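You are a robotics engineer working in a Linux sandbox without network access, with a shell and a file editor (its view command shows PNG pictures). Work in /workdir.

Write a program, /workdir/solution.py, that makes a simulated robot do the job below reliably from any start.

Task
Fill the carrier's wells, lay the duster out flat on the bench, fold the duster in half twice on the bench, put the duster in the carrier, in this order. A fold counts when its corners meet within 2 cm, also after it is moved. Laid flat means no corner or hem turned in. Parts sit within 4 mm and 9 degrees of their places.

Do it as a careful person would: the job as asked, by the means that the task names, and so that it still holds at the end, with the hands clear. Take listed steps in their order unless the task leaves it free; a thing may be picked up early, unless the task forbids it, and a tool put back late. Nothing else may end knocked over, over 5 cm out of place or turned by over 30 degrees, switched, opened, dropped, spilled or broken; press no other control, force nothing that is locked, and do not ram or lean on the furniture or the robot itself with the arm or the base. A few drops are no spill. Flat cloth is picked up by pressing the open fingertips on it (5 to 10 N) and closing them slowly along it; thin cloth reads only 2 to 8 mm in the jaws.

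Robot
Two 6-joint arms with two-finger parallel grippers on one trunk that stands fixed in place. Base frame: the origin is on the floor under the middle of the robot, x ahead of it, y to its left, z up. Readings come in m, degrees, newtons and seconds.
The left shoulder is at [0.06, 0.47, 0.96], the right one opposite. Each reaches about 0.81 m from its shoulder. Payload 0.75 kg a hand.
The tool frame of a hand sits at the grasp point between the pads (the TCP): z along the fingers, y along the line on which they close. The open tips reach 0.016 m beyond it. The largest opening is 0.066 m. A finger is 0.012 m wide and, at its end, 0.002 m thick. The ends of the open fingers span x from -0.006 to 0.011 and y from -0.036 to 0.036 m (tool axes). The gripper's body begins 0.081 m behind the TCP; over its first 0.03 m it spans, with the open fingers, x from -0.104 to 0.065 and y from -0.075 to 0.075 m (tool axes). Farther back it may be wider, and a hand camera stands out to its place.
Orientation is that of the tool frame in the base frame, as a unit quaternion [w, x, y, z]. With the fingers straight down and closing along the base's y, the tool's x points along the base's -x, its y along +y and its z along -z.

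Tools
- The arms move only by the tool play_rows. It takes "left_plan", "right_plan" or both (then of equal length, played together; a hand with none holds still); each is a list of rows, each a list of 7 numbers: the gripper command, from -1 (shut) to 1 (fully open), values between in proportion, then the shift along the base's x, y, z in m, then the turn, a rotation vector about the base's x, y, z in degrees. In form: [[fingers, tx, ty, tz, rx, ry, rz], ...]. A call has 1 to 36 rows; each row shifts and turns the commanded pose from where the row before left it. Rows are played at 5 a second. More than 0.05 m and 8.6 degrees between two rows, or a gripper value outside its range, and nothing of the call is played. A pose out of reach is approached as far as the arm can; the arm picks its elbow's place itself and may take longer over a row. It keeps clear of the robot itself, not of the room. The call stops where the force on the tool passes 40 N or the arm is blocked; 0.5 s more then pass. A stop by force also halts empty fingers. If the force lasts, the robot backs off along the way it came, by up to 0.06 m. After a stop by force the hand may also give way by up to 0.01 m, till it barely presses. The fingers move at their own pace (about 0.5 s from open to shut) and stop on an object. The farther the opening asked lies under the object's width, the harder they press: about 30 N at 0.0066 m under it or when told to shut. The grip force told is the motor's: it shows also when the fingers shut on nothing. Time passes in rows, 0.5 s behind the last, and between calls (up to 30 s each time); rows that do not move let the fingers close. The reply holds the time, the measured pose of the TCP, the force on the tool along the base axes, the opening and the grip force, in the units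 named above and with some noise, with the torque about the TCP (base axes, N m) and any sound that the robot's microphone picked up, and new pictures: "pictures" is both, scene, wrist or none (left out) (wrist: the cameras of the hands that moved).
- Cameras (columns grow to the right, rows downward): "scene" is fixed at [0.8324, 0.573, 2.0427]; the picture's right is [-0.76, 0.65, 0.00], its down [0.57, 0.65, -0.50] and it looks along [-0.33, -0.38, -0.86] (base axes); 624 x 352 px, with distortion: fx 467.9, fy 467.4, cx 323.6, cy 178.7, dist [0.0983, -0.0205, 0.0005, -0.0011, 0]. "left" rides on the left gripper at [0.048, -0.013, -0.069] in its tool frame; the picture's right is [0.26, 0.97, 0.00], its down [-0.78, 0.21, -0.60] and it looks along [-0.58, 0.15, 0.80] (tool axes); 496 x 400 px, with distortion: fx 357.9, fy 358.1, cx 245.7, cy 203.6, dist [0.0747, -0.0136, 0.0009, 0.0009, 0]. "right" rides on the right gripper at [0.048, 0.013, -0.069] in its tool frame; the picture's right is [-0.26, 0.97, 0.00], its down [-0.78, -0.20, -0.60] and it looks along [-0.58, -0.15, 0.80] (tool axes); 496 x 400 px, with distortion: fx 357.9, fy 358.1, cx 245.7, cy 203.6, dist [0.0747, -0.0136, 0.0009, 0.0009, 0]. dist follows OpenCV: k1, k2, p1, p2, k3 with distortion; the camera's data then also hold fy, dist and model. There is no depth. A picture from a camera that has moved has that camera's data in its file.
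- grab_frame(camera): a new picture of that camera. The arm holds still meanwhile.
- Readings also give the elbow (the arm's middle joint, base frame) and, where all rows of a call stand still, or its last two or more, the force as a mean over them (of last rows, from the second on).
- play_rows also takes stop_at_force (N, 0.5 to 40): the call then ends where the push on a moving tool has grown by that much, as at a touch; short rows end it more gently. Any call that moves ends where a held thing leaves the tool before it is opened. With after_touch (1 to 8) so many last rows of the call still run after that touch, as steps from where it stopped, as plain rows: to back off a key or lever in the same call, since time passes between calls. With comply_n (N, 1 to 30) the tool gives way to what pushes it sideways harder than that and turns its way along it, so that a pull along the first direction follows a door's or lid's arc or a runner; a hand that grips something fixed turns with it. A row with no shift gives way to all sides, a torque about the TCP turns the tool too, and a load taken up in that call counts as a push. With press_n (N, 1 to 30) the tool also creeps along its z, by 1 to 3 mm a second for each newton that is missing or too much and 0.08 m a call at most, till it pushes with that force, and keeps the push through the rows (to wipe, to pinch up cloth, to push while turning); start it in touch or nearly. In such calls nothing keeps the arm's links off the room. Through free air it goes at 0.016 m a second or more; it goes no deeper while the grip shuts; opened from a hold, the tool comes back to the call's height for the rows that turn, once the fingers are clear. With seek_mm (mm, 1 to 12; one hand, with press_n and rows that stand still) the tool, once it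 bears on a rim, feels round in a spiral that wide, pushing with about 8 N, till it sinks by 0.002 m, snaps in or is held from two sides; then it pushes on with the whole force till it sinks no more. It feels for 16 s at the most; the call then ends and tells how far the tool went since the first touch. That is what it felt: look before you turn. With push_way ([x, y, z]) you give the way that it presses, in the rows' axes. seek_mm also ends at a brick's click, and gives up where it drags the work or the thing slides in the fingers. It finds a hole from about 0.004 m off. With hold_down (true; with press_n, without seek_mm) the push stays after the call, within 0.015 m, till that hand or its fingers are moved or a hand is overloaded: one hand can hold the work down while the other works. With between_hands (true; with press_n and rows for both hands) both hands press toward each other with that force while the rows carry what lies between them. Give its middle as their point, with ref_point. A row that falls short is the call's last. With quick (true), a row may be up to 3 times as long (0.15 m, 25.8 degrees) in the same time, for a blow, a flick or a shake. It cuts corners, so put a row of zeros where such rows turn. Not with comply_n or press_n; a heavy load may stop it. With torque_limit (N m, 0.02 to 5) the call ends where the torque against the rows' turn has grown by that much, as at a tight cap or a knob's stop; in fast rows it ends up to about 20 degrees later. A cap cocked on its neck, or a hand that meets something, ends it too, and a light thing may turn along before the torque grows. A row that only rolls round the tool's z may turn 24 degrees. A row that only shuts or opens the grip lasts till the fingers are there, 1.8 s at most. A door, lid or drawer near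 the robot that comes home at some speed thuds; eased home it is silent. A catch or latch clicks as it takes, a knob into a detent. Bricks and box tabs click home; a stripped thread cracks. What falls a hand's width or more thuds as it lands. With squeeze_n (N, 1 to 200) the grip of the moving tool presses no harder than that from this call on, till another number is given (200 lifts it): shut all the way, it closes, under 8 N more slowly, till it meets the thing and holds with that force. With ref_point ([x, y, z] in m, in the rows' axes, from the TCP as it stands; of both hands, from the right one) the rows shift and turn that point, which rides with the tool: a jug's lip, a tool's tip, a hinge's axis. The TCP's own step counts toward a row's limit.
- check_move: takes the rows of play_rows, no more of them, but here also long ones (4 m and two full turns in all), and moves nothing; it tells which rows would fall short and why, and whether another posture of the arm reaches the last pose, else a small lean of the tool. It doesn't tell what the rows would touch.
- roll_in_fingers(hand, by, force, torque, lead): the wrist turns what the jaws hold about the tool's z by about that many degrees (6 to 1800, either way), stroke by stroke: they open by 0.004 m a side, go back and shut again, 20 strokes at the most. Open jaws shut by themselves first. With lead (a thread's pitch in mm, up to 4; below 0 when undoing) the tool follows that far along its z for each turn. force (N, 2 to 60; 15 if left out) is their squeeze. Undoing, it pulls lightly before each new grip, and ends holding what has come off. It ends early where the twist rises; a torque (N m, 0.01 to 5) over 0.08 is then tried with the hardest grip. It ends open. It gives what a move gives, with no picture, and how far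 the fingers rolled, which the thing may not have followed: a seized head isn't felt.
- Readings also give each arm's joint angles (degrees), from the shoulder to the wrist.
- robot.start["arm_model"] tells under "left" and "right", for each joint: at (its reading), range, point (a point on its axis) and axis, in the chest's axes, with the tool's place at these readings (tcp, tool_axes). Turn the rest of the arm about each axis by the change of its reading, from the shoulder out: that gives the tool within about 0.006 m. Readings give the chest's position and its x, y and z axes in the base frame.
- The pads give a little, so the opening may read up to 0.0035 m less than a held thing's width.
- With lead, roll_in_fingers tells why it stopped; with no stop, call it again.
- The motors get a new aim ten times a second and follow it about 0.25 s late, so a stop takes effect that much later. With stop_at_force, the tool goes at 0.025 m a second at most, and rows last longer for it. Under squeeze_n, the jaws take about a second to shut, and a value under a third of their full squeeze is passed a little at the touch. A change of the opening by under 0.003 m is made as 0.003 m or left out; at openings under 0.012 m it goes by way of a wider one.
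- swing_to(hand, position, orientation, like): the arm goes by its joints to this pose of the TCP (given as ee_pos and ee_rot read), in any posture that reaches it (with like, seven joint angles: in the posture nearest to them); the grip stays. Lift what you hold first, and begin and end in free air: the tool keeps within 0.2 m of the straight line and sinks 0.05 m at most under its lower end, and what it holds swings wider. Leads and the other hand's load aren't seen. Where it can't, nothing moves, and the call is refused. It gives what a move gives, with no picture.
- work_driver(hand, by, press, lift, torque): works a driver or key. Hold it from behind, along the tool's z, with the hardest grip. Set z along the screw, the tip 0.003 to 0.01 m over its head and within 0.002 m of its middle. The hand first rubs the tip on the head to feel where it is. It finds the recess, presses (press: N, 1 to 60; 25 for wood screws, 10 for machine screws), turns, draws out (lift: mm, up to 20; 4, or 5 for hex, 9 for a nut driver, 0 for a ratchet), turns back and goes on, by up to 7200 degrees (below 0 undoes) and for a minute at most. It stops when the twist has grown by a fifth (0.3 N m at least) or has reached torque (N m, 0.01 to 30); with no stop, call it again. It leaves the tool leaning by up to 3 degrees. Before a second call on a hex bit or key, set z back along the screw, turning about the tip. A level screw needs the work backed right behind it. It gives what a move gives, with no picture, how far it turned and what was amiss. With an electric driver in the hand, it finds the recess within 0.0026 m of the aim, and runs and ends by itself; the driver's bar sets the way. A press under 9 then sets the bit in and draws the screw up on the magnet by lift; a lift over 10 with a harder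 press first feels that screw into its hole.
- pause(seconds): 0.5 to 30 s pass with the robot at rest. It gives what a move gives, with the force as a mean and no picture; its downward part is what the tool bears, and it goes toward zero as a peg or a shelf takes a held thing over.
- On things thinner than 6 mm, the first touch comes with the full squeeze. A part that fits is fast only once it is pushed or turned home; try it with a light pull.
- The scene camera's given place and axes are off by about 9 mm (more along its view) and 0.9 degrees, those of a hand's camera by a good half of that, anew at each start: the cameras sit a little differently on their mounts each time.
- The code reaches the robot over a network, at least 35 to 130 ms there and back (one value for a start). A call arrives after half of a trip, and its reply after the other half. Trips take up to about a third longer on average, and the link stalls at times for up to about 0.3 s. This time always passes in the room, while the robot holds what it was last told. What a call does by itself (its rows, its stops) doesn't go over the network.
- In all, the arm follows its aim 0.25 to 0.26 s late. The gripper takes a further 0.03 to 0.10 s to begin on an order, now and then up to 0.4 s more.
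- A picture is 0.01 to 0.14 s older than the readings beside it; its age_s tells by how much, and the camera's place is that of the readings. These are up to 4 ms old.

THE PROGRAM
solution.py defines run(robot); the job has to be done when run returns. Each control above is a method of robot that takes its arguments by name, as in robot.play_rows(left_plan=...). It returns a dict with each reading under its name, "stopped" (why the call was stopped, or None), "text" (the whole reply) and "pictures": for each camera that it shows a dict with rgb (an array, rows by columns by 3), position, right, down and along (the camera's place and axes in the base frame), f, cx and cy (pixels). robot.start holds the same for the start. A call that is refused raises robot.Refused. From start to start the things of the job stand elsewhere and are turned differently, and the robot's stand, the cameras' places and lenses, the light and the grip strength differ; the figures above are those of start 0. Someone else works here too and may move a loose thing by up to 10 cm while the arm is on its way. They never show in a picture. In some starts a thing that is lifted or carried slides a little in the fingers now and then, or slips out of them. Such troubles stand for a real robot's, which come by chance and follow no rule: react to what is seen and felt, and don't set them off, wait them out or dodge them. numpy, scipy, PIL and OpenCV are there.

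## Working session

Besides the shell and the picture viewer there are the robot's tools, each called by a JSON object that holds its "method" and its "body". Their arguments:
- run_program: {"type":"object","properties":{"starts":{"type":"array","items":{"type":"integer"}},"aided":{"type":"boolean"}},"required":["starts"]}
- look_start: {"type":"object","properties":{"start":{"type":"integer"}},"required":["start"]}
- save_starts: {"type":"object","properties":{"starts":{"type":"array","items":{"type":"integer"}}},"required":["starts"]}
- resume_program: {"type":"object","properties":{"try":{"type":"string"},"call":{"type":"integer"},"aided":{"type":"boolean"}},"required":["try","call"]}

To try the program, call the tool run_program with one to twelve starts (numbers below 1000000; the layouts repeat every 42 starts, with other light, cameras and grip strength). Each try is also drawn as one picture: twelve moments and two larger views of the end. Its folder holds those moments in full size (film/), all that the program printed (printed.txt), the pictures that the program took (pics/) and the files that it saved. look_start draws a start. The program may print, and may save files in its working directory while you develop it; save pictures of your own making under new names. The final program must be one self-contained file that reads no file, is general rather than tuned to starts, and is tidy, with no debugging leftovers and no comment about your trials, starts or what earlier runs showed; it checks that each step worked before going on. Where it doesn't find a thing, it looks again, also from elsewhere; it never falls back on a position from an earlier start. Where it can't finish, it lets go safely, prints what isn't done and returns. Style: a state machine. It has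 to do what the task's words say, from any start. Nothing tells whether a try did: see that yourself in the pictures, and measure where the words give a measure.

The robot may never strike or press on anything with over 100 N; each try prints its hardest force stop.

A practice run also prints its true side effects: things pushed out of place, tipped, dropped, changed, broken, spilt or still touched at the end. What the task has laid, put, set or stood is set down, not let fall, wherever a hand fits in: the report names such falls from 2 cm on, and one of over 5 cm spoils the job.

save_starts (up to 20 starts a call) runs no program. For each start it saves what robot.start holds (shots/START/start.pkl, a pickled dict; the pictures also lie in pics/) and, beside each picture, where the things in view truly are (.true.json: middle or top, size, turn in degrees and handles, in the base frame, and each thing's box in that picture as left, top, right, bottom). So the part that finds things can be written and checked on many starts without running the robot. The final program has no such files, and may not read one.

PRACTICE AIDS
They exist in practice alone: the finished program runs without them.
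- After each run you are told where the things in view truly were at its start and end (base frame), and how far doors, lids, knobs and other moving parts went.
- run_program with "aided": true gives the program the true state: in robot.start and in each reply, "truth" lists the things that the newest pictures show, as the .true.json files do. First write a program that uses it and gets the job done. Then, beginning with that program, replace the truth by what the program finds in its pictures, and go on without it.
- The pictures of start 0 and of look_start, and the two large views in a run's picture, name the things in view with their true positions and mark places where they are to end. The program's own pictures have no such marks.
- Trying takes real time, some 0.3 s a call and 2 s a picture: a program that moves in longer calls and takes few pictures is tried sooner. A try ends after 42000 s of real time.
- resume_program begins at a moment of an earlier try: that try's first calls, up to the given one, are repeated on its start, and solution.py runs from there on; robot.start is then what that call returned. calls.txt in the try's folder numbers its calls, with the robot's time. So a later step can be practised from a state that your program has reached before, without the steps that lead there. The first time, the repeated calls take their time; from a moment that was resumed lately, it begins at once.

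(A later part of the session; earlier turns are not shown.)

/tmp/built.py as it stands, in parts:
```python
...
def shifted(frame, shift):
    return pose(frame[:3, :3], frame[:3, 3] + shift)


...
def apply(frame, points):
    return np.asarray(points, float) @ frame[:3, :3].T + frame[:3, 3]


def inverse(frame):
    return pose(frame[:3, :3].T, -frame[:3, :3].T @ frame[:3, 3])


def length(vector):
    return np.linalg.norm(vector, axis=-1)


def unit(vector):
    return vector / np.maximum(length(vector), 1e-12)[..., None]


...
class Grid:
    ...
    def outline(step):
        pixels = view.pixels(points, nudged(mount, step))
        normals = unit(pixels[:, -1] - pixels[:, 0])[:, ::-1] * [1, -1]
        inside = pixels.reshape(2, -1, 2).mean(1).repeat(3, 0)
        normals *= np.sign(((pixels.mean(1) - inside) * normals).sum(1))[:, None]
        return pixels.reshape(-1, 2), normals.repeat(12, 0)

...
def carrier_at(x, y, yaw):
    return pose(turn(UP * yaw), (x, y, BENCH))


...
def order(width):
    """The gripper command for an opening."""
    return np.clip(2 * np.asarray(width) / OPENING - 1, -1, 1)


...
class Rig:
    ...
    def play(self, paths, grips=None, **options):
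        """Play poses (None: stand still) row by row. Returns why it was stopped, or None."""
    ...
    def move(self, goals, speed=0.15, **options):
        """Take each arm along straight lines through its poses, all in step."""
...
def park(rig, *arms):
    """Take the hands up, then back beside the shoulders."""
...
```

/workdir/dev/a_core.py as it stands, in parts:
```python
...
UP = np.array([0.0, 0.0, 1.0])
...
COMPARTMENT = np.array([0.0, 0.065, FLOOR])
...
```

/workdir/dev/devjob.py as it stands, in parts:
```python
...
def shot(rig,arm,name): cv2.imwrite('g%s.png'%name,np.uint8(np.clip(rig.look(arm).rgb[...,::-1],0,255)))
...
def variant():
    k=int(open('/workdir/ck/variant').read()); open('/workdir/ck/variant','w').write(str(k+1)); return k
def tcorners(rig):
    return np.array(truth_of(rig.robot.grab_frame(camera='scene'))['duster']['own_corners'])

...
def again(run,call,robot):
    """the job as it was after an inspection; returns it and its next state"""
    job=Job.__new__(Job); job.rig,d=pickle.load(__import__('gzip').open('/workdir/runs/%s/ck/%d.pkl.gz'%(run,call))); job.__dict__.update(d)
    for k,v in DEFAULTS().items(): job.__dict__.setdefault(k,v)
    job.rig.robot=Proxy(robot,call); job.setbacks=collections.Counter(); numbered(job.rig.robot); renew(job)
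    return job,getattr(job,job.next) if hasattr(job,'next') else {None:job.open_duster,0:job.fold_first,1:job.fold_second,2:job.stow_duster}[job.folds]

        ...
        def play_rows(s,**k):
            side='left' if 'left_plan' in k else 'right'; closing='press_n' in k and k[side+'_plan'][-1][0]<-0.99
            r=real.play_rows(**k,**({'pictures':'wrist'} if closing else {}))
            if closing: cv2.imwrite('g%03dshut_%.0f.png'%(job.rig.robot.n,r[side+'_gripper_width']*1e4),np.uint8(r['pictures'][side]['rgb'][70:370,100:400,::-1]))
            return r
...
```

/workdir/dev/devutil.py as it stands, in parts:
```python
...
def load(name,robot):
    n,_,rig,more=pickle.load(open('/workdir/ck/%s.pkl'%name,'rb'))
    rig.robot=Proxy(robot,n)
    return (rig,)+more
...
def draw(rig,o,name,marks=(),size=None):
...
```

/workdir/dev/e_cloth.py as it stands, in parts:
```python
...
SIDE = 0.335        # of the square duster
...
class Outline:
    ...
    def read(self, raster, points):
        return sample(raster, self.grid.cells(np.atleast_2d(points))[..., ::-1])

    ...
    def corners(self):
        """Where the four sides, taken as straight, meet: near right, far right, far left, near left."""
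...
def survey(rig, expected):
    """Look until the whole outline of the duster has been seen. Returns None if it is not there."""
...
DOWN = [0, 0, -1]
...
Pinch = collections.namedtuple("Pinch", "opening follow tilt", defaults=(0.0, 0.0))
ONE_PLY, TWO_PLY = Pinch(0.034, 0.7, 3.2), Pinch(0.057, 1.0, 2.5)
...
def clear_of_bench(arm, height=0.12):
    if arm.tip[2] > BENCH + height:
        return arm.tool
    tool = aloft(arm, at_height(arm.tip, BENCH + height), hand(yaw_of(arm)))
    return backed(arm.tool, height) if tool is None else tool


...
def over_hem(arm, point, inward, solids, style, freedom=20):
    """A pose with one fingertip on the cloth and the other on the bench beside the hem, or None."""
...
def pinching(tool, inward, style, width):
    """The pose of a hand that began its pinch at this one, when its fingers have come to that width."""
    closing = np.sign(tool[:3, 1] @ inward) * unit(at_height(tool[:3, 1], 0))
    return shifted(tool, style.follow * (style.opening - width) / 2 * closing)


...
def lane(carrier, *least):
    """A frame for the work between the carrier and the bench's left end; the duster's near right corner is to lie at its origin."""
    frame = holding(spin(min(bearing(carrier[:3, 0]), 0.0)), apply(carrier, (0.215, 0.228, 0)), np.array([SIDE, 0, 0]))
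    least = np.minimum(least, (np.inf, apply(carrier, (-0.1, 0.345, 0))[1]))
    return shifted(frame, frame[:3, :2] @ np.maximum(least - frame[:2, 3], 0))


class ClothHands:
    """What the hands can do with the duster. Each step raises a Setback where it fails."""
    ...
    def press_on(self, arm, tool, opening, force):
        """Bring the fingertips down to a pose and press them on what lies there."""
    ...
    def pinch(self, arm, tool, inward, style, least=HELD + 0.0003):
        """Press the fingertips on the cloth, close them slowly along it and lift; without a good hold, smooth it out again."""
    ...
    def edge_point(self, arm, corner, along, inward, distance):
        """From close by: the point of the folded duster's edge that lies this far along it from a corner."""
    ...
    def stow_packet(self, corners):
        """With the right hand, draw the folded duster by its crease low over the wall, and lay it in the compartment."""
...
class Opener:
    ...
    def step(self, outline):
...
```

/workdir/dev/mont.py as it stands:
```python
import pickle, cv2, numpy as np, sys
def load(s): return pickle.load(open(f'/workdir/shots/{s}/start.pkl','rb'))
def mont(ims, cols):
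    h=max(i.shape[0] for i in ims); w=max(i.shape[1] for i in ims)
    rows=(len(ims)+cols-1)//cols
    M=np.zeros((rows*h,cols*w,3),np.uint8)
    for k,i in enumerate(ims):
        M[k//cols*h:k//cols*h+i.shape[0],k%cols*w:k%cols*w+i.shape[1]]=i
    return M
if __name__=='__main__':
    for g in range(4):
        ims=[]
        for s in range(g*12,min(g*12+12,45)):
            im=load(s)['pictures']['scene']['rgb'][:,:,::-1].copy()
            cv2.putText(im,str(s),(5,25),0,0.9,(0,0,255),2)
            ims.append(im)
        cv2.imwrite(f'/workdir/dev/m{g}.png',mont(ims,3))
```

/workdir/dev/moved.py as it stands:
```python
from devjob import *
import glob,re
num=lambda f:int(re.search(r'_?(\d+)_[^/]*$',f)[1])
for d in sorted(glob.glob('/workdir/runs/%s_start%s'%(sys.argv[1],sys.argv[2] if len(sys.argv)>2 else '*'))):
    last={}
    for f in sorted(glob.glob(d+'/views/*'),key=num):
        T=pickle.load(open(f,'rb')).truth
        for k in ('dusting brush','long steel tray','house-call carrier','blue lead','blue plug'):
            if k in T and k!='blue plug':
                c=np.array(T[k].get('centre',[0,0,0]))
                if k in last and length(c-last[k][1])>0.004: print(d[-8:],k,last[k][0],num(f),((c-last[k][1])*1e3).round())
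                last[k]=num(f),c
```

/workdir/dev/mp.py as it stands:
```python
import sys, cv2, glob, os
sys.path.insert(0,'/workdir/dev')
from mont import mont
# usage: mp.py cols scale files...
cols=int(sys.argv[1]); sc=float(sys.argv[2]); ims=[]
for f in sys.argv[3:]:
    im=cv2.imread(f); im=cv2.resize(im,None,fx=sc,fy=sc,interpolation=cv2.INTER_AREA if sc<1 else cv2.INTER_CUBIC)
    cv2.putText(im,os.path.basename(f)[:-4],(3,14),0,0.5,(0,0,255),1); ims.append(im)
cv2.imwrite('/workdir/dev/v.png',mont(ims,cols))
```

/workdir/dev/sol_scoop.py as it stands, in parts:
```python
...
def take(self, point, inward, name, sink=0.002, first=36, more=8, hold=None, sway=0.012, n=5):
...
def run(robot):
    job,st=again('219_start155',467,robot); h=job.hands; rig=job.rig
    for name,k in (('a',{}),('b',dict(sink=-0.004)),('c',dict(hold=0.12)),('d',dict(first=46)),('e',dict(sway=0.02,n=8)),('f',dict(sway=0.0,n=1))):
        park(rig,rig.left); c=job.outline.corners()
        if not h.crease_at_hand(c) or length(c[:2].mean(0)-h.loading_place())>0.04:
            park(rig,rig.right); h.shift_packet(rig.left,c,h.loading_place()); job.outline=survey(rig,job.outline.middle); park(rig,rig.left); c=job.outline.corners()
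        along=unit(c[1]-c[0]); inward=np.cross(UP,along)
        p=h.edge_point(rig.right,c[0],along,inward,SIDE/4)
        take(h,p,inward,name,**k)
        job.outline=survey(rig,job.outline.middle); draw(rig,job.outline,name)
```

{"method": "resume_program", "body": {"try": "219_start155", "call": 467, "aided": true}}

```text
start 155: the program ran to its end; ended at 1016 s after 119 calls; force stops 1, the hardest at 40 N; side effects: none; picture: runs/220_start155/film.png
truly, at the start (base frame, m): screen spray middle [0.61, -0.368, 0.796], turned -87.0 degrees; contact cleaner middle [0.604, -0.238, 0.791], turned -87.0 degrees; dusting brush middle [0.598, -0.113, 0.784], turned -87.0 degrees; heat paste middle [0.613, -0.432, 0.767], turned -87.0 degrees; solder dispenser middle [0.607, -0.303, 0.775], turned -87.0 degrees; fuse pack middle [0.601, -0.173, 0.77], turned -87.0 degrees; duster middle [0.489, 0.191, 0.761], its own corners [[0.463, 0.197, 0.741], [0.411, 0.126, 0.761], [0.616, 0.169, 0.741], [0.522, 0.298, 0.742]], 24% lying open; bench top [0.59, -0.177, 0.74], turned -88.0 degrees; carrier top [0.403, -0.198, 0.744], turned -88.0 degrees; house-call carrier middle [0.405, -0.263, 0.757], turned -88.0 degrees; long steel tray middle [0.606, -0.273, 0.746], turned -87.0 degrees
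truly, at the end (base frame, m): screen spray middle [0.471, -0.378, 0.796], turned -36.0 degrees; contact cleaner middle [0.474, -0.441, 0.791], turned -95.0 degrees; dusting brush middle [0.403, -0.381, 0.784], turned -154.0 degrees; heat paste middle [0.406, -0.443, 0.767], turned -95.0 degrees; solder dispenser middle [0.334, -0.385, 0.775], turned -81.0 degrees; fuse pack middle [0.336, -0.446, 0.77], turned 92.0 degrees; duster middle [0.382, 0.148, 0.745], its own corners [[0.307, 0.24, 0.749], [0.306, 0.21, 0.752], [0.296, 0.204, 0.752], [0.301, 0.235, 0.741]], 27% lying open; bench top [0.59, -0.177, 0.74], turned -88.0 degrees; carrier top [0.394, -0.237, 0.744], turned -88.0 degrees; house-call carrier middle [0.396, -0.302, 0.757], turned -88.0 degrees; folded blue t-shirt middle [0.492, -0.665, 0.769], turned -87.0 degrees; folded blue t-shirt middle [0.499, -0.672, 0.749], turned -90.0 degrees
478 RESULT a 0.0 [0.396 0.04  0.74 ]
497 RESULT b 0.0112 [0.397 0.066 0.74 ]
521 RESULT c 0.0031 [0.387 0.034 0.74 ]
540 RESULT d 0.0038 [0.389 0.051 0.74 ]
559 RESULT e 0.0036 [0.389 0.065 0.74 ]
578 RESULT f 0.0043 [0.394 0.066 0.74 ]
```

```bash
cd /workdir/dev; grep "height\|PINCH\|TRUE\|STOP" ../runs/220_start155/log.txt | cut -c1-200; python3 mp.py 6 0.53 ../runs/220_start155/g[a-f]_*.png
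```

```text
474 height 0.005537251039428925
477    PINCH under r t=794 tip [0.393 0.093 0.77 ] lean 44 str 0.87 F [-4.76 -5.55  5.44] w 65.2 miss [ 1. -2.  0.] 
486    TRUE open 0.27 top 0.764 pairs(01 12 23 30 02 13) [16.  8. 19. 12. 18. 17.] z [ 7. 15. 19.  1.]
493 height 0.005579960439140441
496    PINCH under r t=832 tip [0.406 0.112 0.769] lean 44 str 0.91 F [ -6.31 -11.01  10.9 ] w 65.2 miss [-12.   6.  -5.] 
505    TRUE open 0.27 top 0.766 pairs(01 12 23 30 02 13) [17.  9. 18. 12. 23. 16.] z [ 8. 14. 12.  1.]
516 height 0.005371795965634307
519    PINCH under r t=877 tip [0.386 0.083 0.769] lean 44 str 0.86 F [-5.83 -7.27  5.69] w 65.2 miss [0. 2. 1.] 
529    TRUE open 0.27 top 0.764 pairs(01 12 23 30 02 13) [23. 12. 26. 12. 32. 20.] z [ 9. 12. 11.  1.]
536 height 0.006621786337603575
539    PINCH under r t=919 tip [0.391 0.097 0.774] lean 54 str 0.85 F [-4.94 -6.67  6.39] w 65.7 miss [-1.  2.  1.] 
548    TRUE open 0.28 top 0.764 pairs(01 12 23 30 02 13) [28. 11. 30. 12. 36. 24.] z [ 9. 13. 12.  1.]
555 height 0.005455360852893554
558    PINCH under r t=959 tip [0.387 0.116 0.769] lean 44 str 0.90 F [-5.92 -7.8   6.49] w 65.7 miss [0. 0. 1.] 
567    TRUE open 0.28 top 0.764 pairs(01 12 23 30 02 13) [28. 12. 30. 12. 36. 26.] z [ 9. 13. 12.  1.]
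574 height 0.005651481274547843
576    STOP row 4 (right hand): the force on the tool passed its limit at 40 N (the reading
577    PINCH under r t=994 tip [0.401 0.106 0.769] lean 43 str 0.91 F [4.08 5.07 0.72] w 65.1 miss [-10.  12.   2.] 
586    TRUE open 0.27 top 0.765 pairs(01 12 23 30 02 13) [30. 12. 33. 11. 38. 28.] z [ 9. 12. 12.  1.]
```

View /workdir/dev/v.png

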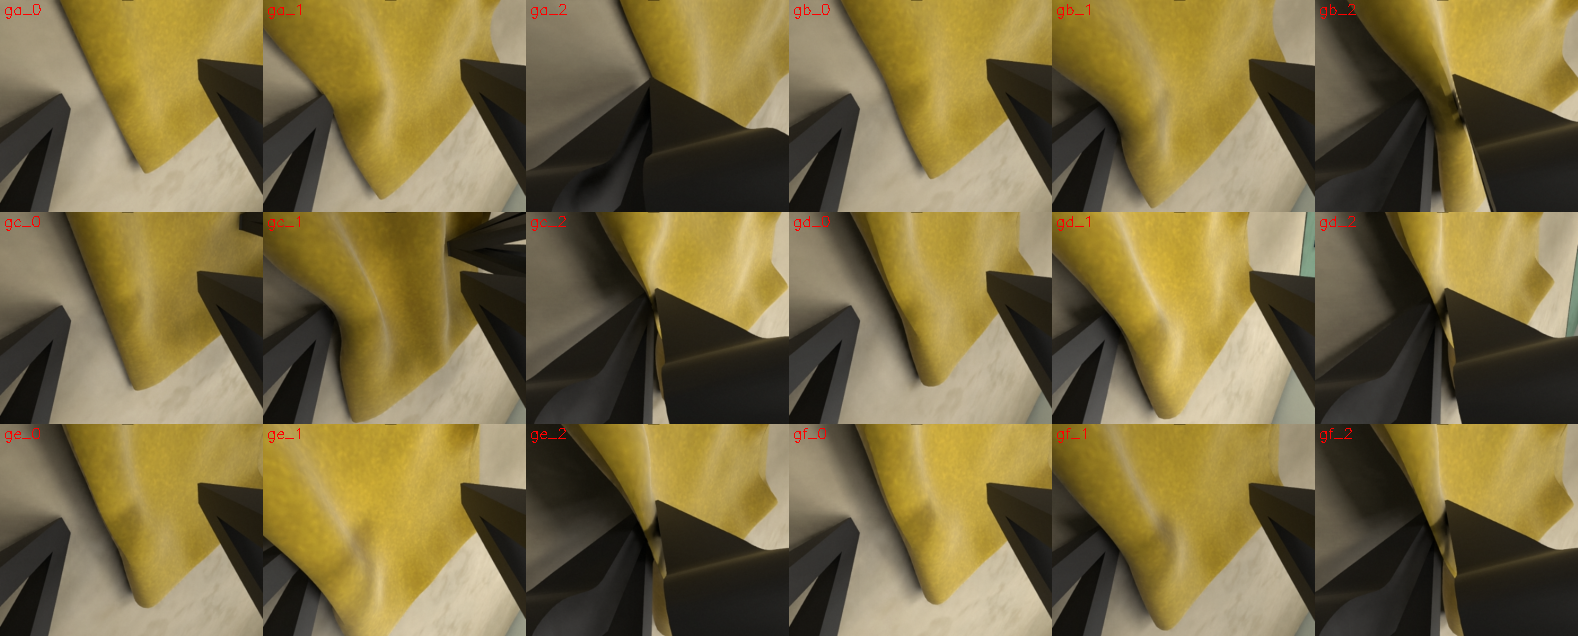

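```bash
cd /workdir/dev; cat > /tmp/e.py <<'EOF'
s=open('sol_scoop.py').read()
s=s[:s.index("    for name,k in")]+'''    V=variant(); k=[dict(sink=-0.001),dict(first=22,more=22),dict(aside=0.025),dict(aside=-0.025),dict(sway=0.025,n=3),dict(first=48)][V]
    park(rig,rig.left); c=job.outline.corners()
    along=unit(c[1]-c[0]); inward=np.cross(UP,along)
    p=h.edge_point(rig.right,c[0],along,inward,SIDE/4+k.pop('aside',0))
    take(h,p,inward,'v%d'%V,**k)
    c=tcorners(rig); print('pairs',(length(c[:,None]-c).max()*1e3).round(),file=sys.__stdout__)
'''
open('sol_scoop.py','w').write(s)
EOF
python3 /tmp/e.py; echo 0 > ../ck/variant; cp sol_scoop.py ../solution.py
```

```text
(no output)
```

{"method": "resume_program", "body": {"try": "219_start155", "call": 467, "aided": true}}

```text
start 155: the program ran to its end; ended at 801 s after 15 calls; force stops 0; side effects: none; picture: runs/221_start155/film.png
truly, at the start (base frame, m): screen spray middle [0.61, -0.368, 0.796], turned -87.0 degrees; contact cleaner middle [0.604, -0.238, 0.791], turned -87.0 degrees; dusting brush middle [0.598, -0.113, 0.784], turned -87.0 degrees; heat paste middle [0.613, -0.432, 0.767], turned -87.0 degrees; solder dispenser middle [0.607, -0.303, 0.775], turned -87.0 degrees; fuse pack middle [0.601, -0.173, 0.77], turned -87.0 degrees; duster middle [0.489, 0.191, 0.761], its own corners [[0.463, 0.197, 0.741], [0.411, 0.126, 0.761], [0.616, 0.169, 0.741], [0.522, 0.298, 0.742]], 24% lying open; bench top [0.59, -0.177, 0.74], turned -88.0 degrees; carrier top [0.403, -0.198, 0.744], turned -88.0 degrees; house-call carrier middle [0.405, -0.263, 0.757], turned -88.0 degrees; long steel tray middle [0.606, -0.273, 0.746], turned -87.0 degrees
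truly, at the end (base frame, m): screen spray middle [0.473, -0.365, 0.796], turned -36.0 degrees; contact cleaner middle [0.476, -0.429, 0.791], turned -95.0 degrees; dusting brush middle [0.404, -0.369, 0.784], turned -156.0 degrees; heat paste middle [0.406, -0.431, 0.767], turned -96.0 degrees; solder dispenser middle [0.334, -0.371, 0.775], turned -84.0 degrees; fuse pack middle [0.337, -0.434, 0.77], turned 92.0 degrees; duster middle [0.386, 0.147, 0.745], its own corners [[0.31, 0.226, 0.747], [0.308, 0.213, 0.755], [0.302, 0.215, 0.759], [0.302, 0.22, 0.741]], 27% lying open; bench top [0.59, -0.177, 0.74], turned -88.0 degrees; long steel tray middle [0.606, -0.273, 0.746], turned -87.0 degrees; house-call carrier middle [0.398, -0.289, 0.757], turned -88.0 degrees
478 RESULT v0 0.0 [0.396 0.04  0.74 ]
482 pairs 19.0
```

{"method": "resume_program", "body": {"try": "219_start155", "call": 467, "aided": true}}

```text
start 155: the program ran to its end; ended at 801 s after 15 calls; force stops 0; side effects: none; picture: runs/222_start155/film.png
truly, at the start (base frame, m): screen spray middle [0.61, -0.368, 0.796], turned -87.0 degrees; contact cleaner middle [0.604, -0.238, 0.791], turned -87.0 degrees; dusting brush middle [0.598, -0.113, 0.784], turned -87.0 degrees; heat paste middle [0.613, -0.432, 0.767], turned -87.0 degrees; solder dispenser middle [0.607, -0.303, 0.775], turned -87.0 degrees; fuse pack middle [0.601, -0.173, 0.77], turned -87.0 degrees; duster middle [0.489, 0.191, 0.761], its own corners [[0.463, 0.197, 0.741], [0.411, 0.126, 0.761], [0.616, 0.169, 0.741], [0.522, 0.298, 0.742]], 24% lying open; bench top [0.59, -0.177, 0.74], turned -88.0 degrees; carrier top [0.403, -0.198, 0.744], turned -88.0 degrees; house-call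 carrier middle [0.405, -0.263, 0.757], turned -88.0 degrees; long steel tray middle [0.606, -0.273, 0.746], turned -87.0 degrees
truly, at the end (base frame, m): screen spray middle [0.473, -0.352, 0.796], turned -37.0 degrees; contact cleaner middle [0.475, -0.415, 0.791], turned -97.0 degrees; dusting brush middle [0.404, -0.354, 0.784], turned -156.0 degrees; heat paste middle [0.406, -0.417, 0.767], turned -97.0 degrees; solder dispenser middle [0.334, -0.356, 0.775], turned -84.0 degrees; fuse pack middle [0.337, -0.419, 0.77], turned 91.0 degrees; duster middle [0.386, 0.15, 0.745], its own corners [[0.31, 0.23, 0.747], [0.308, 0.216, 0.755], [0.302, 0.219, 0.759], [0.303, 0.223, 0.741]], 26% lying open; bench top [0.59, -0.177, 0.74], turned -88.0 degrees; carrier top [0.397, -0.21, 0.744], turned -89.0 degrees; house-call carrier middle [0.399, -0.275, 0.757], turned -89.0 degrees; long steel tray middle [0.606, -0.273, 0.746], turned -87.0 degrees
478 RESULT v1 0.0 [0.395 0.04  0.74 ]
482 pairs 18.0
```

{"method": "resume_program", "body": {"try": "219_start155", "call": 467, "aided": true}}

```text
start 155: the program ran to its end; ended at 801 s after 15 calls; force stops 0; side effects: none; picture: runs/223_start155/film.png
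truly, at the start (base frame, m): screen spray middle [0.61, -0.368, 0.796], turned -87.0 degrees; contact cleaner middle [0.604, -0.238, 0.791], turned -87.0 degrees; dusting brush middle [0.598, -0.113, 0.784], turned -87.0 degrees; heat paste middle [0.613, -0.432, 0.767], turned -87.0 degrees; solder dispenser middle [0.607, -0.303, 0.775], turned -87.0 degrees; fuse pack middle [0.601, -0.173, 0.77], turned -87.0 degrees; duster middle [0.489, 0.191, 0.761], its own corners [[0.463, 0.197, 0.741], [0.411, 0.126, 0.761], [0.616, 0.169, 0.741], [0.522, 0.298, 0.742]], 24% lying open; bench top [0.59, -0.177, 0.74], turned -88.0 degrees; carrier top [0.403, -0.198, 0.744], turned -88.0 degrees; house-call carrier middle [0.405, -0.263, 0.757], turned -88.0 degrees; long steel tray middle [0.606, -0.273, 0.746], turned -87.0 degrees
truly, at the end (base frame, m): screen spray middle [0.472, -0.35, 0.796], turned -38.0 degrees; contact cleaner middle [0.474, -0.414, 0.791], turned -96.0 degrees; dusting brush middle [0.403, -0.353, 0.784], turned -157.0 degrees; heat paste middle [0.405, -0.416, 0.767], turned -97.0 degrees; solder dispenser middle [0.333, -0.354, 0.775], turned -84.0 degrees; fuse pack middle [0.336, -0.417, 0.77], turned 92.0 degrees; duster middle [0.385, 0.146, 0.745], its own corners [[0.306, 0.222, 0.747], [0.304, 0.208, 0.755], [0.299, 0.21, 0.759], [0.299, 0.215, 0.741]], 26% lying open; bench top [0.59, -0.177, 0.74], turned -88.0 degrees; carrier top [0.396, -0.208, 0.744], turned -89.0 degrees; long steel tray middle [0.606, -0.273, 0.746], turned -87.0 degrees; house-call carrier middle [0.398, -0.273, 0.757], turned -89.0 degrees
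478 RESULT v2 0.0 [0.421 0.041 0.74 ]
482 pairs 19.0
```

{"method": "resume_program", "body": {"try": "219_start155", "call": 467, "aided": true}}

```text
start 155: the program ran to its end; ended at 801 s after 15 calls; force stops 0; side effects: none; picture: runs/224_start155/film.png
truly, at the start (base frame, m): screen spray middle [0.61, -0.368, 0.796], turned -87.0 degrees; contact cleaner middle [0.604, -0.238, 0.791], turned -87.0 degrees; dusting brush middle [0.598, -0.113, 0.784], turned -87.0 degrees; heat paste middle [0.613, -0.432, 0.767], turned -87.0 degrees; solder dispenser middle [0.607, -0.303, 0.775], turned -87.0 degrees; fuse pack middle [0.601, -0.173, 0.77], turned -87.0 degrees; duster middle [0.489, 0.191, 0.761], its own corners [[0.463, 0.197, 0.741], [0.411, 0.126, 0.761], [0.616, 0.169, 0.741], [0.522, 0.298, 0.742]], 24% lying open; bench top [0.59, -0.177, 0.74], turned -88.0 degrees; carrier top [0.403, -0.198, 0.744], turned -88.0 degrees; house-call carrier middle [0.405, -0.263, 0.757], turned -88.0 degrees; long steel tray middle [0.606, -0.273, 0.746], turned -87.0 degrees
truly, at the end (base frame, m): screen spray middle [0.473, -0.349, 0.796], turned -37.0 degrees; contact cleaner middle [0.475, -0.412, 0.791], turned -96.0 degrees; dusting brush middle [0.404, -0.351, 0.784], turned -156.0 degrees; heat paste middle [0.406, -0.414, 0.767], turned -97.0 degrees; solder dispenser middle [0.334, -0.354, 0.775], turned -84.0 degrees; fuse pack middle [0.337, -0.416, 0.77], turned 92.0 degrees; duster middle [0.389, 0.146, 0.745], its own corners [[0.317, 0.229, 0.747], [0.315, 0.216, 0.755], [0.309, 0.218, 0.759], [0.309, 0.223, 0.741]], 26% lying open; bench top [0.59, -0.177, 0.74], turned -88.0 degrees; carrier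 top [0.396, -0.207, 0.744], turned -88.0 degrees; house-call carrier middle [0.398, -0.272, 0.757], turned -88.0 degrees; long steel tray middle [0.606, -0.273, 0.746], turned -87.0 degrees
478 RESULT v3 0.0 [0.371 0.039 0.74 ]
482 pairs 19.0
```

```bash
cd /workdir/dev; python3 moved.py 219 2>&1 | tail -14 | cut -c1-200; cat > sol_scoop2.py <<'EOF'
import sys; sys.path.insert(0,'/workdir/dev')
from devjob import *
import e_cloth
@guarded
def run(robot):
    job,st=again('219_start155',467,robot); h=job.hands; rig=job.rig
    V=variant(); style=[Pinch(0.036,1.0,8),Pinch(0.046,1.0,6),Pinch(0.03,1.0,10)][V]
    def take(self,point,inward):
        tool=over_hem(self.right,point,inward,self.solids,style)
        ok=self.pinch(self.right,tool,inward,style); shot(rig,rig.right,'p')
        print('RESULT',V,ok,rig.right.width,file=sys.__stdout__)
    ClothHands.take_crease=take
    h.stow_packet(job.outline.corners())
    c=tcorners(rig); print('pairs',(length(c[:,None]-c).max()*1e3).round(),file=sys.__stdout__)
    draw(rig,survey(rig,apply(job.carrier,COMPARTMENT)),'end')
EOF
echo 0 > ../ck/variant; cp sol_scoop2.py ../solution.py
```

```text
start155 dusting brush 116 120 [-194. -235.   20.]
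start155 dusting brush 120 132 [  6.   1. -40.]
start155 dusting brush 169 178 [-7.  0.  0.]
start155 house-call carrier 169 178 [-6.  0.  0.]
start156 dusting brush 124 129 [ 0.  0. 21.]
start156 dusting brush 129 133 [-176. -236.   14.]
start156 dusting brush 133 143 [  6.   3. -35.]
start157 dusting brush 166 172 [ 1. -1. 19.]
start157 dusting brush 172 176 [-190. -262.   14.]
start157 dusting brush 176 186 [  2.   0. -33.]
start157 long steel tray 285 317 [  1. -41.   0.]
start158 dusting brush 112 117 [ 2.  2. 21.]
start158 dusting brush 117 121 [-210. -255.   16.]
start158 dusting brush 121 128 [  3.   1. -37.]
```

{"method": "resume_program", "body": {"try": "219_start155", "call": 467, "aided": true}}

```text
start 155: the program ran to its end; ended at 806 s after 18 calls; force stops 0; side effects: none; picture: runs/225_start155/film.png
truly, at the start (base frame, m): screen spray middle [0.61, -0.368, 0.796], turned -87.0 degrees; contact cleaner middle [0.604, -0.238, 0.791], turned -87.0 degrees; dusting brush middle [0.598, -0.113, 0.784], turned -87.0 degrees; heat paste middle [0.613, -0.432, 0.767], turned -87.0 degrees; solder dispenser middle [0.607, -0.303, 0.775], turned -87.0 degrees; fuse pack middle [0.601, -0.173, 0.77], turned -87.0 degrees; duster middle [0.489, 0.191, 0.761], its own corners [[0.463, 0.197, 0.741], [0.411, 0.126, 0.761], [0.616, 0.169, 0.741], [0.522, 0.298, 0.742]], 24% lying open; bench top [0.59, -0.177, 0.74], turned -88.0 degrees; carrier top [0.403, -0.198, 0.744], turned -88.0 degrees; house-call carrier middle [0.405, -0.263, 0.757], turned -88.0 degrees; long steel tray middle [0.606, -0.273, 0.746], turned -87.0 degrees
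truly, at the end (base frame, m): screen spray middle [0.473, -0.341, 0.796], turned -37.0 degrees; contact cleaner middle [0.475, -0.405, 0.791], turned -96.0 degrees; dusting brush middle [0.404, -0.343, 0.784], turned -157.0 degrees; heat paste middle [0.405, -0.406, 0.767], turned -97.0 degrees; solder dispenser middle [0.333, -0.345, 0.775], turned -85.0 degrees; fuse pack middle [0.336, -0.408, 0.77], turned 91.0 degrees; duster middle [0.364, -0.183, 0.751], its own corners [[0.288, -0.116, 0.771], [0.298, -0.128, 0.776], [0.286, -0.165, 0.791], [0.288, -0.122, 0.772]], 25% lying open; bench top [0.59, -0.177, 0.74], turned -88.0 degrees; carrier top [0.398, -0.199, 0.744], turned -89.0 degrees; house-call carrier middle [0.399, -0.264, 0.757], turned -89.0 degrees
477 RESULT 0 True 0.0022
483 pairs 53.0
```

{"method": "resume_program", "body": {"try": "219_start155", "call": 467, "aided": true}}

```text
start 155: the program ran to its end; ended at 806 s after 18 calls; force stops 0; side effects: none; picture: runs/226_start155/film.png
truly, at the start (base frame, m): screen spray middle [0.61, -0.368, 0.796], turned -87.0 degrees; contact cleaner middle [0.604, -0.238, 0.791], turned -87.0 degrees; dusting brush middle [0.598, -0.113, 0.784], turned -87.0 degrees; heat paste middle [0.613, -0.432, 0.767], turned -87.0 degrees; solder dispenser middle [0.607, -0.303, 0.775], turned -87.0 degrees; fuse pack middle [0.601, -0.173, 0.77], turned -87.0 degrees; duster middle [0.489, 0.191, 0.761], its own corners [[0.463, 0.197, 0.741], [0.411, 0.126, 0.761], [0.616, 0.169, 0.741], [0.522, 0.298, 0.742]], 24% lying open; bench top [0.59, -0.177, 0.74], turned -88.0 degrees; carrier top [0.403, -0.198, 0.744], turned -88.0 degrees; house-call carrier middle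 [0.405, -0.263, 0.757], turned -88.0 degrees; long steel tray middle [0.606, -0.273, 0.746], turned -87.0 degrees
truly, at the end (base frame, m): screen spray middle [0.473, -0.341, 0.796], turned -37.0 degrees; contact cleaner middle [0.475, -0.405, 0.791], turned -96.0 degrees; dusting brush middle [0.404, -0.343, 0.784], turned -157.0 degrees; heat paste middle [0.405, -0.406, 0.767], turned -97.0 degrees; solder dispenser middle [0.333, -0.345, 0.775], turned -85.0 degrees; fuse pack middle [0.336, -0.408, 0.77], turned 91.0 degrees; duster middle [0.36, -0.19, 0.751], its own corners [[0.29, -0.131, 0.781], [0.3, -0.143, 0.783], [0.281, -0.175, 0.793], [0.288, -0.135, 0.778]], 25% lying open; bench top [0.59, -0.177, 0.74], turned -88.0 degrees; carrier top [0.398, -0.199, 0.744], turned -89.0 degrees; house-call carrier middle [0.399, -0.264, 0.757], turned -89.0 degrees
477 RESULT 1 True 0.0022
483 pairs 46.0
```

```bash
cd /workdir/dev; python3 mp.py 4 0.8 ../runs/225_start155/gp.png ../runs/225_start155/top_*end.png ../runs/226_start155/gp.png ../runs/226_start155/top_*end.png; sed -n '/^2[89][0-9]\|^3[01][0-9]/p' ../runs/219_start157/log.txt | cut -c1-190 | head -50; python3 moved.py 219 | grep -v brush
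```

```text
283    PINCH r t=460 tip [0.381 0.048 0.767] lean 30 str 0.94 F [ 0.5  1.2 -2.7] w 1.2  
291    PINCH l t=472 tip [0.582 0.221 0.763] lean 6 str 0.93 F [ 0.1  0.3 -4.4] w 1.6  
292    carried r t=473 tip [0.383 0.055 0.843] lean 32 str 0.93 F [ 3.4  8.8 -2.6] w 1.2 miss [-1. -7. -5.] 
292    carried l t=473 tip [0.581 0.221 0.831] lean 8 str 0.92 F [ 8.1 -3.4 -0.6] w 1.6 miss [ 1. -0.  2.] 
293    carried r t=476 tip [0.35  0.038 1.121] lean 36 str 0.94 F [ 0.   2.  -2.7] w 1.2 miss [-5. -5. -2.] 
293    carried l t=476 tip [0.357 0.283 1.134] lean 2 str 0.87 F [ 1.  -0.1 -2.4] w 1.6 miss [ -6.   6. -14.] 
294    carried l t=476 tip [0.359 0.295 1.138] lean 3 str 0.86 F [ 5.  -1.7  3.4] w 1.6 miss [-1.  0. -3.] 
295    carried l t=477 tip [0.359 0.306 1.137] lean 3 str 0.85 F [ 4.8 -2.6  3.4] w 1.6 miss [1. 0. 0.] 
296    carried l t=478 tip [0.36  0.318 1.139] lean 3 str 0.85 F [ 5.4 -2.3  4.2] w 1.6 miss [-1.  1. -1.] 
297    carried r t=479 tip [0.185 0.038 1.124] lean 25 str 0.93 F [ 1.4  2.2 -2.7] w 1.2 miss [ 3. -1. -4.] 
297    carried l t=479 tip [0.192 0.317 1.123] lean 1 str 0.71 F [ 1.5 -2.4  1.9] w 1.6 miss [ 2. -2. -3.] 
299 HEMS hung [241 340  97] [194  39  65] [191  37 395] [208 320 391]
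300    carried r t=482 tip [0.19  0.037 1.016] lean 9 str 0.92 F [ 0.5 -0.6  0.4] w 1.2 miss [-2. -0. -6.] 
300    carried l t=482 tip [0.194 0.315 1.011] lean 0 str 0.56 F [ 0.  -0.4  1.9] w 1.6 miss [ 0.  1. -1.] 
301    carried r t=485 tip [0.449 0.024 0.908] lean 27 str 0.91 F [-3.1 -4.4  0.8] w 1.2 miss [1. 7. 7.] 
301    carried l t=485 tip [0.453 0.313 0.909] lean 1 str 0.76 F [-3.5  0.9 -1.2] w 1.6 miss [ 3. -3.  6.] 
302    carried r t=486 tip [0.481 0.031 0.897] lean 30 str 0.93 F [-2.6 -2.2  1.2] w 1.2 miss [-0. -0.  3.] 
302    carried l t=486 tip [0.486 0.309 0.898] lean 1 str 0.81 F [-5.6  2.6 -0.2] w 1.6 miss [-0.  0.  3.] 
303 HEMS drawn [261 356   1] [249  24   1] [486  31 165] [503 310 161]
303    LAY span 0.279 release at 0.290 0.015
304    carried r t=488 tip [0.567 0.024 0.753] lean 42 str 0.93 F [-5.5 -5.3  1.9] w 1.2 miss [4. 4. 2.] 
304    carried l t=488 tip [0.573 0.308 0.754] lean 0 str 0.89 F [-6.6  1.9  2.3] w 1.6 miss [ 4. -0.  1.] 
314    SHAPE area 0.1101 sides [333. 337. 329. 325.] corners [-4. -6. -0. -2.] strays [-4. -4. -2. -2.] [2. 3. 4. 4.] at [0.2649 0.0157]
314    TRUE open 0.98 top 0.747 pairs(01 12 23 30 02 13) [333. 331. 332. 328. 470. 466.] z [1. 1. 1. 6.]
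314 STATE folds 0 fold_first t=505
start144 long steel tray 239 276 [ 1. -9.  0.]
start155 house-call carrier 169 178 [-6.  0.  0.]
start157 long steel tray 285 317 [  1. -41.   0.]
```

View /workdir/dev/v.png

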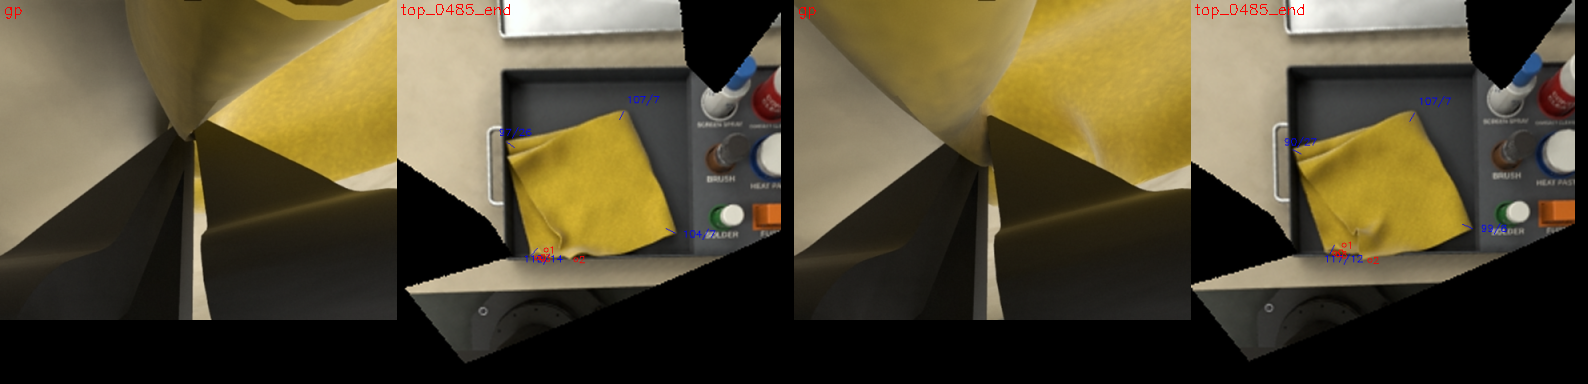

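```bash
cd /workdir/dev; cat > sol_scoop2.py <<'EOF'
import sys; sys.path.insert(0,'/workdir/dev')
from devjob import *
import e_cloth
@guarded
def run(robot):
    job,st=again('219_start155',467,robot); h=job.hands; rig=job.rig
    V=variant(); style=[ONE_PLY,Pinch(0.036,1.0,8)][V]
    park(rig,rig.left); c=job.outline.corners()
    along=unit(c[1]-c[0]); inward=np.cross(UP,along)
    p=h.edge_point(rig.right,c[0],along,inward,SIDE/4)
    h.pinch(rig.right,over_hem(rig.right,p,inward,h.solids,style),inward,style,1)
    c=tcorners(rig); print('pairs',(length(c[:,None]-c).max()*1e3).round(),file=sys.__stdout__)
    job.outline=survey(rig,job.outline.middle); draw(rig,job.outline,'mid')
    h.stow_packet(job.outline.corners())
    c=tcorners(rig); print('pairs',(length(c[:,None]-c).max()*1e3).round(),file=sys.__stdout__)
    draw(rig,survey(rig,apply(job.carrier,COMPARTMENT)),'end')
EOF
echo 0 > ../ck/variant; cp sol_scoop2.py ../solution.py; grep -n "def carrier_solids" -A16 *.py | head -40; grep -n "def hand_points" -A16 c_parts.py b_sight.py d_setup.py| head -40; grep -n "def park" -A16 d_setup.py; cat moved.py
```

```text
c_parts.py:28:def carrier_solids(carrier):
c_parts.py-29-    """The deck and the walls with their handles."""
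c_parts.py-30-    boxes = [((0, -0.112), (0.112, 0.068, DECK / 2))]
c_parts.py-31-    for side in (1, -1):
c_parts.py-32-        boxes += [((side * 0.11, 0), (0.003, 0.18, 0.016)), ((0, side * 0.178), (0.112, 0.003, 0.016)),
c_parts.py-33-                  ((0, side * 0.188), (0.055, 0.013, 0.017))]
c_parts.py-34-    return [(carrier @ pose(position=(x, y, 0)), np.array(half), 0.0) for (x, y), half in boxes]
c_parts.py-35-
c_parts.py-36-
c_parts.py-37-def clearance(points, solids):
c_parts.py-38-    least = points[:, 2].min() - BENCH
c_parts.py-39-    for frame, half, radius in solids:
c_parts.py-40-        beyond = abs(apply(inverse(frame), points) - UP * half[2]) - half
c_parts.py-41-        sideways = length(np.maximum(beyond[:, :2], 0)) + np.minimum(beyond[:, :2].max(1), 0) - radius
c_parts.py-42-        least = min(least, np.maximum(sideways, beyond[:, 2]).min())
c_parts.py-43-    return least
c_parts.py-44-
c_parts.py:11:def hand_points(opening):
c_parts.py-12-    """Points on the fingers, the camera and the front of the gripper's body, in the tool frame."""
c_parts.py-13-    fingers = [(x, side * y, TIP[2] - back) for back in np.arange(0, 0.1, 0.008) for side in (1, -1)
c_parts.py-14-               for x in np.linspace(-0.004 - 0.313 * back, 0.01 + 0.222 * back, 4)
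c_parts.py-15-               for y in np.linspace(opening / 2, opening / 2 + 0.003 + 0.37 * back, 3)]
c_parts.py-16-    body = [(x, y, z) for x in np.linspace(-0.104, 0.065, 12) for y in np.linspace(-0.075, 0.075, 11)
c_parts.py-17-            for z in (-0.081, -0.111) if abs(x) < 0.05 or abs(y) < 0.035]
c_parts.py-18-    camera = [(x, y, -0.066) for x in (0.035, 0.05, 0.065) for y in (-0.03, -0.015, 0, 0.015, 0.03)]
c_parts.py-19-    return np.array(fingers + body + camera)
c_parts.py-20-
c_parts.py-21-
c_parts.py-22-def solid(part, margin=0.0):
c_parts.py-23-    """An obstacle: the frame of its foot, its half sizes and the radius by which its plan is rounded."""
c_parts.py-24-    half = part.points.max(0) * ([0, 0, 0.5] if part.round else [1, 1, 0.5]) + UP * margin / 4
c_parts.py-25-    return part.frame, half, part.radius * part.round + margin
c_parts.py-26-
c_parts.py-27-
6:def park(rig, *arms):
7-    """Take the hands up, then back beside the shoulders."""
8-    goals = {}
9-    for arm in arms:
10-        side = np.sign(arm.shoulder[1])
11-        rest = pose(hand(10 * side), (arm.shoulder[0] + 0.27, arm.shoulder[1] + 0.06 * side, BENCH + 0.27))
12-        lifted = shifted(arm.tool, UP * max(0.0, BENCH + 0.2 - arm.tool[2, 3]))
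13-        while arm.stretch(lifted) > 0.97:
14-            lifted = shifted(lifted, -0.01 * way(arm.toward(lifted[:3, 3])))
15-        if length(gap(arm.tool, rest)[3:]) > 0.02:
16-            goals[arm] = [lifted, rest]
17-    if goals:
18-        rig.move(goals, speed=0.2)
19-
20-
21-def viewpoint(arm, point, distance, yaw=0.0, lean=0.0, sway=0.0, floor=BENCH + 0.15, spot=(0.0, -0.1)):
22-    """A pose within reach that shows the point, as near as may be to the one asked for."""
from devjob import *
import glob,re
num=lambda f:int(re.search(r'_?(\d+)_[^/]*$',f)[1])
for d in sorted(glob.glob('/workdir/runs/%s_start%s'%(sys.argv[1],sys.argv[2] if len(sys.argv)>2 else '*'))):
    last={}
    for f in sorted(glob.glob(d+'/views/*'),key=num):
        T=pickle.load(open(f,'rb')).truth
        for k in ('dusting brush','long steel tray','house-call carrier','blue lead','blue plug'):
            if k in T and k!='blue plug':
                c=np.array(T[k].get('centre',[0,0,0]))
                if k in last and length(c-last[k][1])>0.004: print(d[-8:],k,last[k][0],num(f),((c-last[k][1])*1e3).round())
                last[k]=num(f),c
```

{"method": "resume_program", "body": {"try": "219_start155", "call": 467, "aided": true}}

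```text
start 155: the program ran to its end; ended at 844 s after 36 calls; force stops 0; side effects: none; picture: runs/227_start155/film.png
truly, at the start (base frame, m): screen spray middle [0.61, -0.368, 0.796], turned -87.0 degrees; contact cleaner middle [0.604, -0.238, 0.791], turned -87.0 degrees; dusting brush middle [0.598, -0.113, 0.784], turned -87.0 degrees; heat paste middle [0.613, -0.432, 0.767], turned -87.0 degrees; solder dispenser middle [0.607, -0.303, 0.775], turned -87.0 degrees; fuse pack middle [0.601, -0.173, 0.77], turned -87.0 degrees; duster middle [0.489, 0.191, 0.761], its own corners [[0.463, 0.197, 0.741], [0.411, 0.126, 0.761], [0.616, 0.169, 0.741], [0.522, 0.298, 0.742]], 24% lying open; bench top [0.59, -0.177, 0.74], turned -88.0 degrees; carrier top [0.403, -0.198, 0.744], turned -88.0 degrees; house-call carrier middle [0.405, -0.263, 0.757], turned -88.0 degrees; long steel tray middle [0.606, -0.273, 0.746], turned -87.0 degrees
truly, at the end (base frame, m): screen spray middle [0.473, -0.341, 0.796], turned -37.0 degrees; contact cleaner middle [0.475, -0.405, 0.791], turned -96.0 degrees; dusting brush middle [0.404, -0.343, 0.784], turned -157.0 degrees; heat paste middle [0.405, -0.406, 0.767], turned -97.0 degrees; solder dispenser middle [0.333, -0.345, 0.775], turned -85.0 degrees; fuse pack middle [0.336, -0.408, 0.77], turned 91.0 degrees; duster middle [0.395, -0.182, 0.748], its own corners [[0.32, -0.097, 0.747], [0.324, -0.109, 0.758], [0.294, -0.141, 0.745], [0.316, -0.1, 0.745]], 29% lying open; bench top [0.59, -0.177, 0.74], turned -88.0 degrees; carrier top [0.398, -0.199, 0.744], turned -89.0 degrees; house-call carrier middle [0.399, -0.264, 0.757], turned -89.0 degrees
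481 pairs 49.0
501 pairs 51.0
```

```bash
cd /workdir/dev; cat > sol_scoop2.py <<'EOF'
import sys; sys.path.insert(0,'/workdir/dev')
from devjob import *
import e_cloth
@guarded
def run(robot):
    job,st=again('219_start155',467,robot); h=job.hands; rig=job.rig; arm=rig.right
    V=variant(); style,last=[(Pinch(0.03,1.0,6),0.0),(Pinch(0.036,1.0,3),0.0),(Pinch(0.036,1.0,3),0.012)][V]
    park(rig,rig.left); c=job.outline.corners()
    along=unit(c[1]-c[0]); inward=np.cross(UP,along)
    p=h.edge_point(rig.right,c[0],along,inward,SIDE/4)
    tool=over_hem(rig.right,p,inward,h.solids,style)
    h.press_on(arm, tool, style.opening, 7)
    widths = np.r_[np.arange(style.opening, max(last,0.006), -0.005), last, last]
    tools = [pinching(tool, inward, style, max(width, 0.004)) for width in widths]
    rows = [np.r_[order(width), step[3:], 0, 0, 0].tolist() for width, step in zip(widths[1:], map(gap, tools, tools[1:]))]
    rig.take(rig.robot.play_rows(**{arm.side + "_plan": rows}, press_n=7, push_way=DOWN))
    print('w',arm.width,file=sys.__stdout__); arm.grip=order(last); shot(rig,arm,'p')
    rig.play({arm:[shifted(arm.tool,UP*0.004),None,None]},{arm:order(0.025)})
    rig.move({arm:clear_of_bench(arm)})
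    c=tcorners(rig); print('pairs',(length(c[:,None]-c).max()*1e3).round(),file=sys.__stdout__)
    job.outline=survey(rig,job.outline.middle); draw(rig,job.outline,'mid')
    h.stow_packet(job.outline.corners())
    c=tcorners(rig); print('pairs',(length(c[:,None]-c).max()*1e3).round(),file=sys.__stdout__)
    draw(rig,survey(rig,apply(job.carrier,COMPARTMENT)),'end')
EOF
echo 0 > ../ck/variant; cp sol_scoop2.py ../solution.py
```

```text
(no output)
```

{"method": "resume_program", "body": {"try": "219_start155", "call": 467, "aided": true}}

```text
start 155: the program ran to its end; ended at 838 s after 34 calls; force stops 0; side effects: none; picture: runs/228_start155/film.png
truly, at the start (base frame, m): screen spray middle [0.61, -0.368, 0.796], turned -87.0 degrees; contact cleaner middle [0.604, -0.238, 0.791], turned -87.0 degrees; dusting brush middle [0.598, -0.113, 0.784], turned -87.0 degrees; heat paste middle [0.613, -0.432, 0.767], turned -87.0 degrees; solder dispenser middle [0.607, -0.303, 0.775], turned -87.0 degrees; fuse pack middle [0.601, -0.173, 0.77], turned -87.0 degrees; duster middle [0.489, 0.191, 0.761], its own corners [[0.463, 0.197, 0.741], [0.411, 0.126, 0.761], [0.616, 0.169, 0.741], [0.522, 0.298, 0.742]], 24% lying open; bench top [0.59, -0.177, 0.74], turned -88.0 degrees; carrier top [0.403, -0.198, 0.744], turned -88.0 degrees; house-call carrier middle [0.405, -0.263, 0.757], turned -88.0 degrees; long steel tray middle [0.606, -0.273, 0.746], turned -87.0 degrees
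truly, at the end (base frame, m): screen spray middle [0.473, -0.341, 0.796], turned -37.0 degrees; contact cleaner middle [0.475, -0.405, 0.791], turned -96.0 degrees; dusting brush middle [0.404, -0.343, 0.784], turned -157.0 degrees; heat paste middle [0.405, -0.406, 0.767], turned -97.0 degrees; solder dispenser middle [0.333, -0.345, 0.775], turned -85.0 degrees; fuse pack middle [0.336, -0.408, 0.77], turned 91.0 degrees; duster middle [0.393, -0.197, 0.749], its own corners [[0.318, -0.115, 0.747], [0.319, -0.127, 0.758], [0.293, -0.148, 0.745], [0.314, -0.117, 0.745]], 27% lying open; bench top [0.59, -0.177, 0.74], turned -88.0 degrees; carrier top [0.398, -0.199, 0.744], turned -89.0 degrees; house-call carrier middle [0.399, -0.264, 0.757], turned -89.0 degrees
475 w 0.0097
479 pairs 43.0
499 pairs 41.0
```

```bash
cd /workdir/dev; cat > /tmp/t.py <<'EOF'
from devjob import *
import glob,json
R=[]
for d in sorted(glob.glob('/workdir/shots/*'),key=lambda s:int(s.split('/')[-1])):
    T={}
    for f in glob.glob(d+'/pics/*.true.json'):
        j=json.load(open(f)); j=j['things'] if isinstance(j,dict) and 'things' in j else j
        for t in j: T[t['name']]=t
    if 'long steel tray' in T and 'house-call carrier' in T:
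        t,c=T['long steel tray'],T['house-call carrier']
        if not R: print(t,c,list(T))
        yaw=[v for k,v in c.items() if 'turn' in k or 'yaw' in k][0]; C=carrier_at(*c['centre'][:2],np.radians(yaw+90))
        rel=apply(inverse(C),t['centre']); fr=lane(C,0.28,-0.01)
        R.append([int(d.split('/')[-1]),*rel[:2],[v for k,v in t.items() if 'turn' in k or 'yaw' in k][0]-yaw,*apply(inverse(C)@fr,(0.29,0,0))[:2],yaw+90])
print(np.array(R).round(3))
EOF
PYTHONPATH=.:$PYTHONPATH python3 /tmp/t.py
```

```text
{'name': 'long steel tray', 'centre': [0.576, -0.27, 0.746], 'size': [0.4, 0.08, 0.012], 'yaw': -93.0, 'tilt': 0, 'foot_top_z': [0.74, 0.752], 'box': [74, 208, 89, 236]} {'name': 'house-call carrier', 'centre': [0.385, -0.275, 0.757], 'size': [0.402, 0.224, 0.034], 'yaw': -93.0, 'tilt': 0, 'foot_top_z': [0.74, 0.774], 'box': [-17, -5, 87, 109]} ['screen spray', 'contact cleaner', 'dusting brush', 'heat paste', 'solder dispenser', 'fuse pack', 'duster', 'bench', 'carrier', 'house-call carrier', 'long steel tray', 'folded blue t-shirt']
[[ 1.     0.19   0.015  0.     0.173  0.259 -3.   ]
 [ 3.     0.185  0.001  0.     0.208  0.309 -5.   ]
 [ 5.     0.193  0.004 -1.     0.187  0.228 -7.   ]
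 [ 7.     0.204  0.014  3.     0.17   0.255 -3.   ]
 [ 9.     0.185 -0.001  0.     0.206  0.278 -4.   ]
 [10.     0.185  0.001  0.     0.206  0.303 -6.   ]
 [11.     0.204  0.     5.     0.18   0.244 -4.   ]
 [12.     0.199  0.001  1.     0.204  0.228 -4.   ]
 [13.     0.199  0.016  1.     0.185  0.335  2.   ]
 [15.     0.196  0.012  2.     0.209  0.234 -5.   ]
 [17.     0.198 -0.018  3.     0.177  0.311  5.   ]
 [19.     0.19  -0.004  2.     0.17   0.261 -6.   ]
 [24.     0.196 -0.008  1.     0.17   0.236  2.   ]
 [25.     0.198  0.016  3.     0.198  0.275  3.   ]
 [26.     0.194  0.003  2.     0.173  0.315  2.   ]
 [29.     0.201 -0.017  1.     0.174  0.247  2.   ]
 [31.     0.188  0.027  0.     0.197  0.228 -1.   ]
 [32.     0.2    0.025  3.     0.17   0.228 -4.   ]
 [33.     0.2    0.012  3.     0.174  0.307  3.   ]
 [34.     0.195  0.009 -1.     0.174  0.335  2.   ]
 [39.     0.188  0.024 -1.     0.194  0.228 -3.   ]
 [41.     0.191  0.006 -1.     0.174  0.313  3.   ]
 [43.     0.19   0.015  0.     0.173  0.259 -3.   ]
 [44.     0.198  0.004  1.     0.17   0.274 -5.   ]]
```

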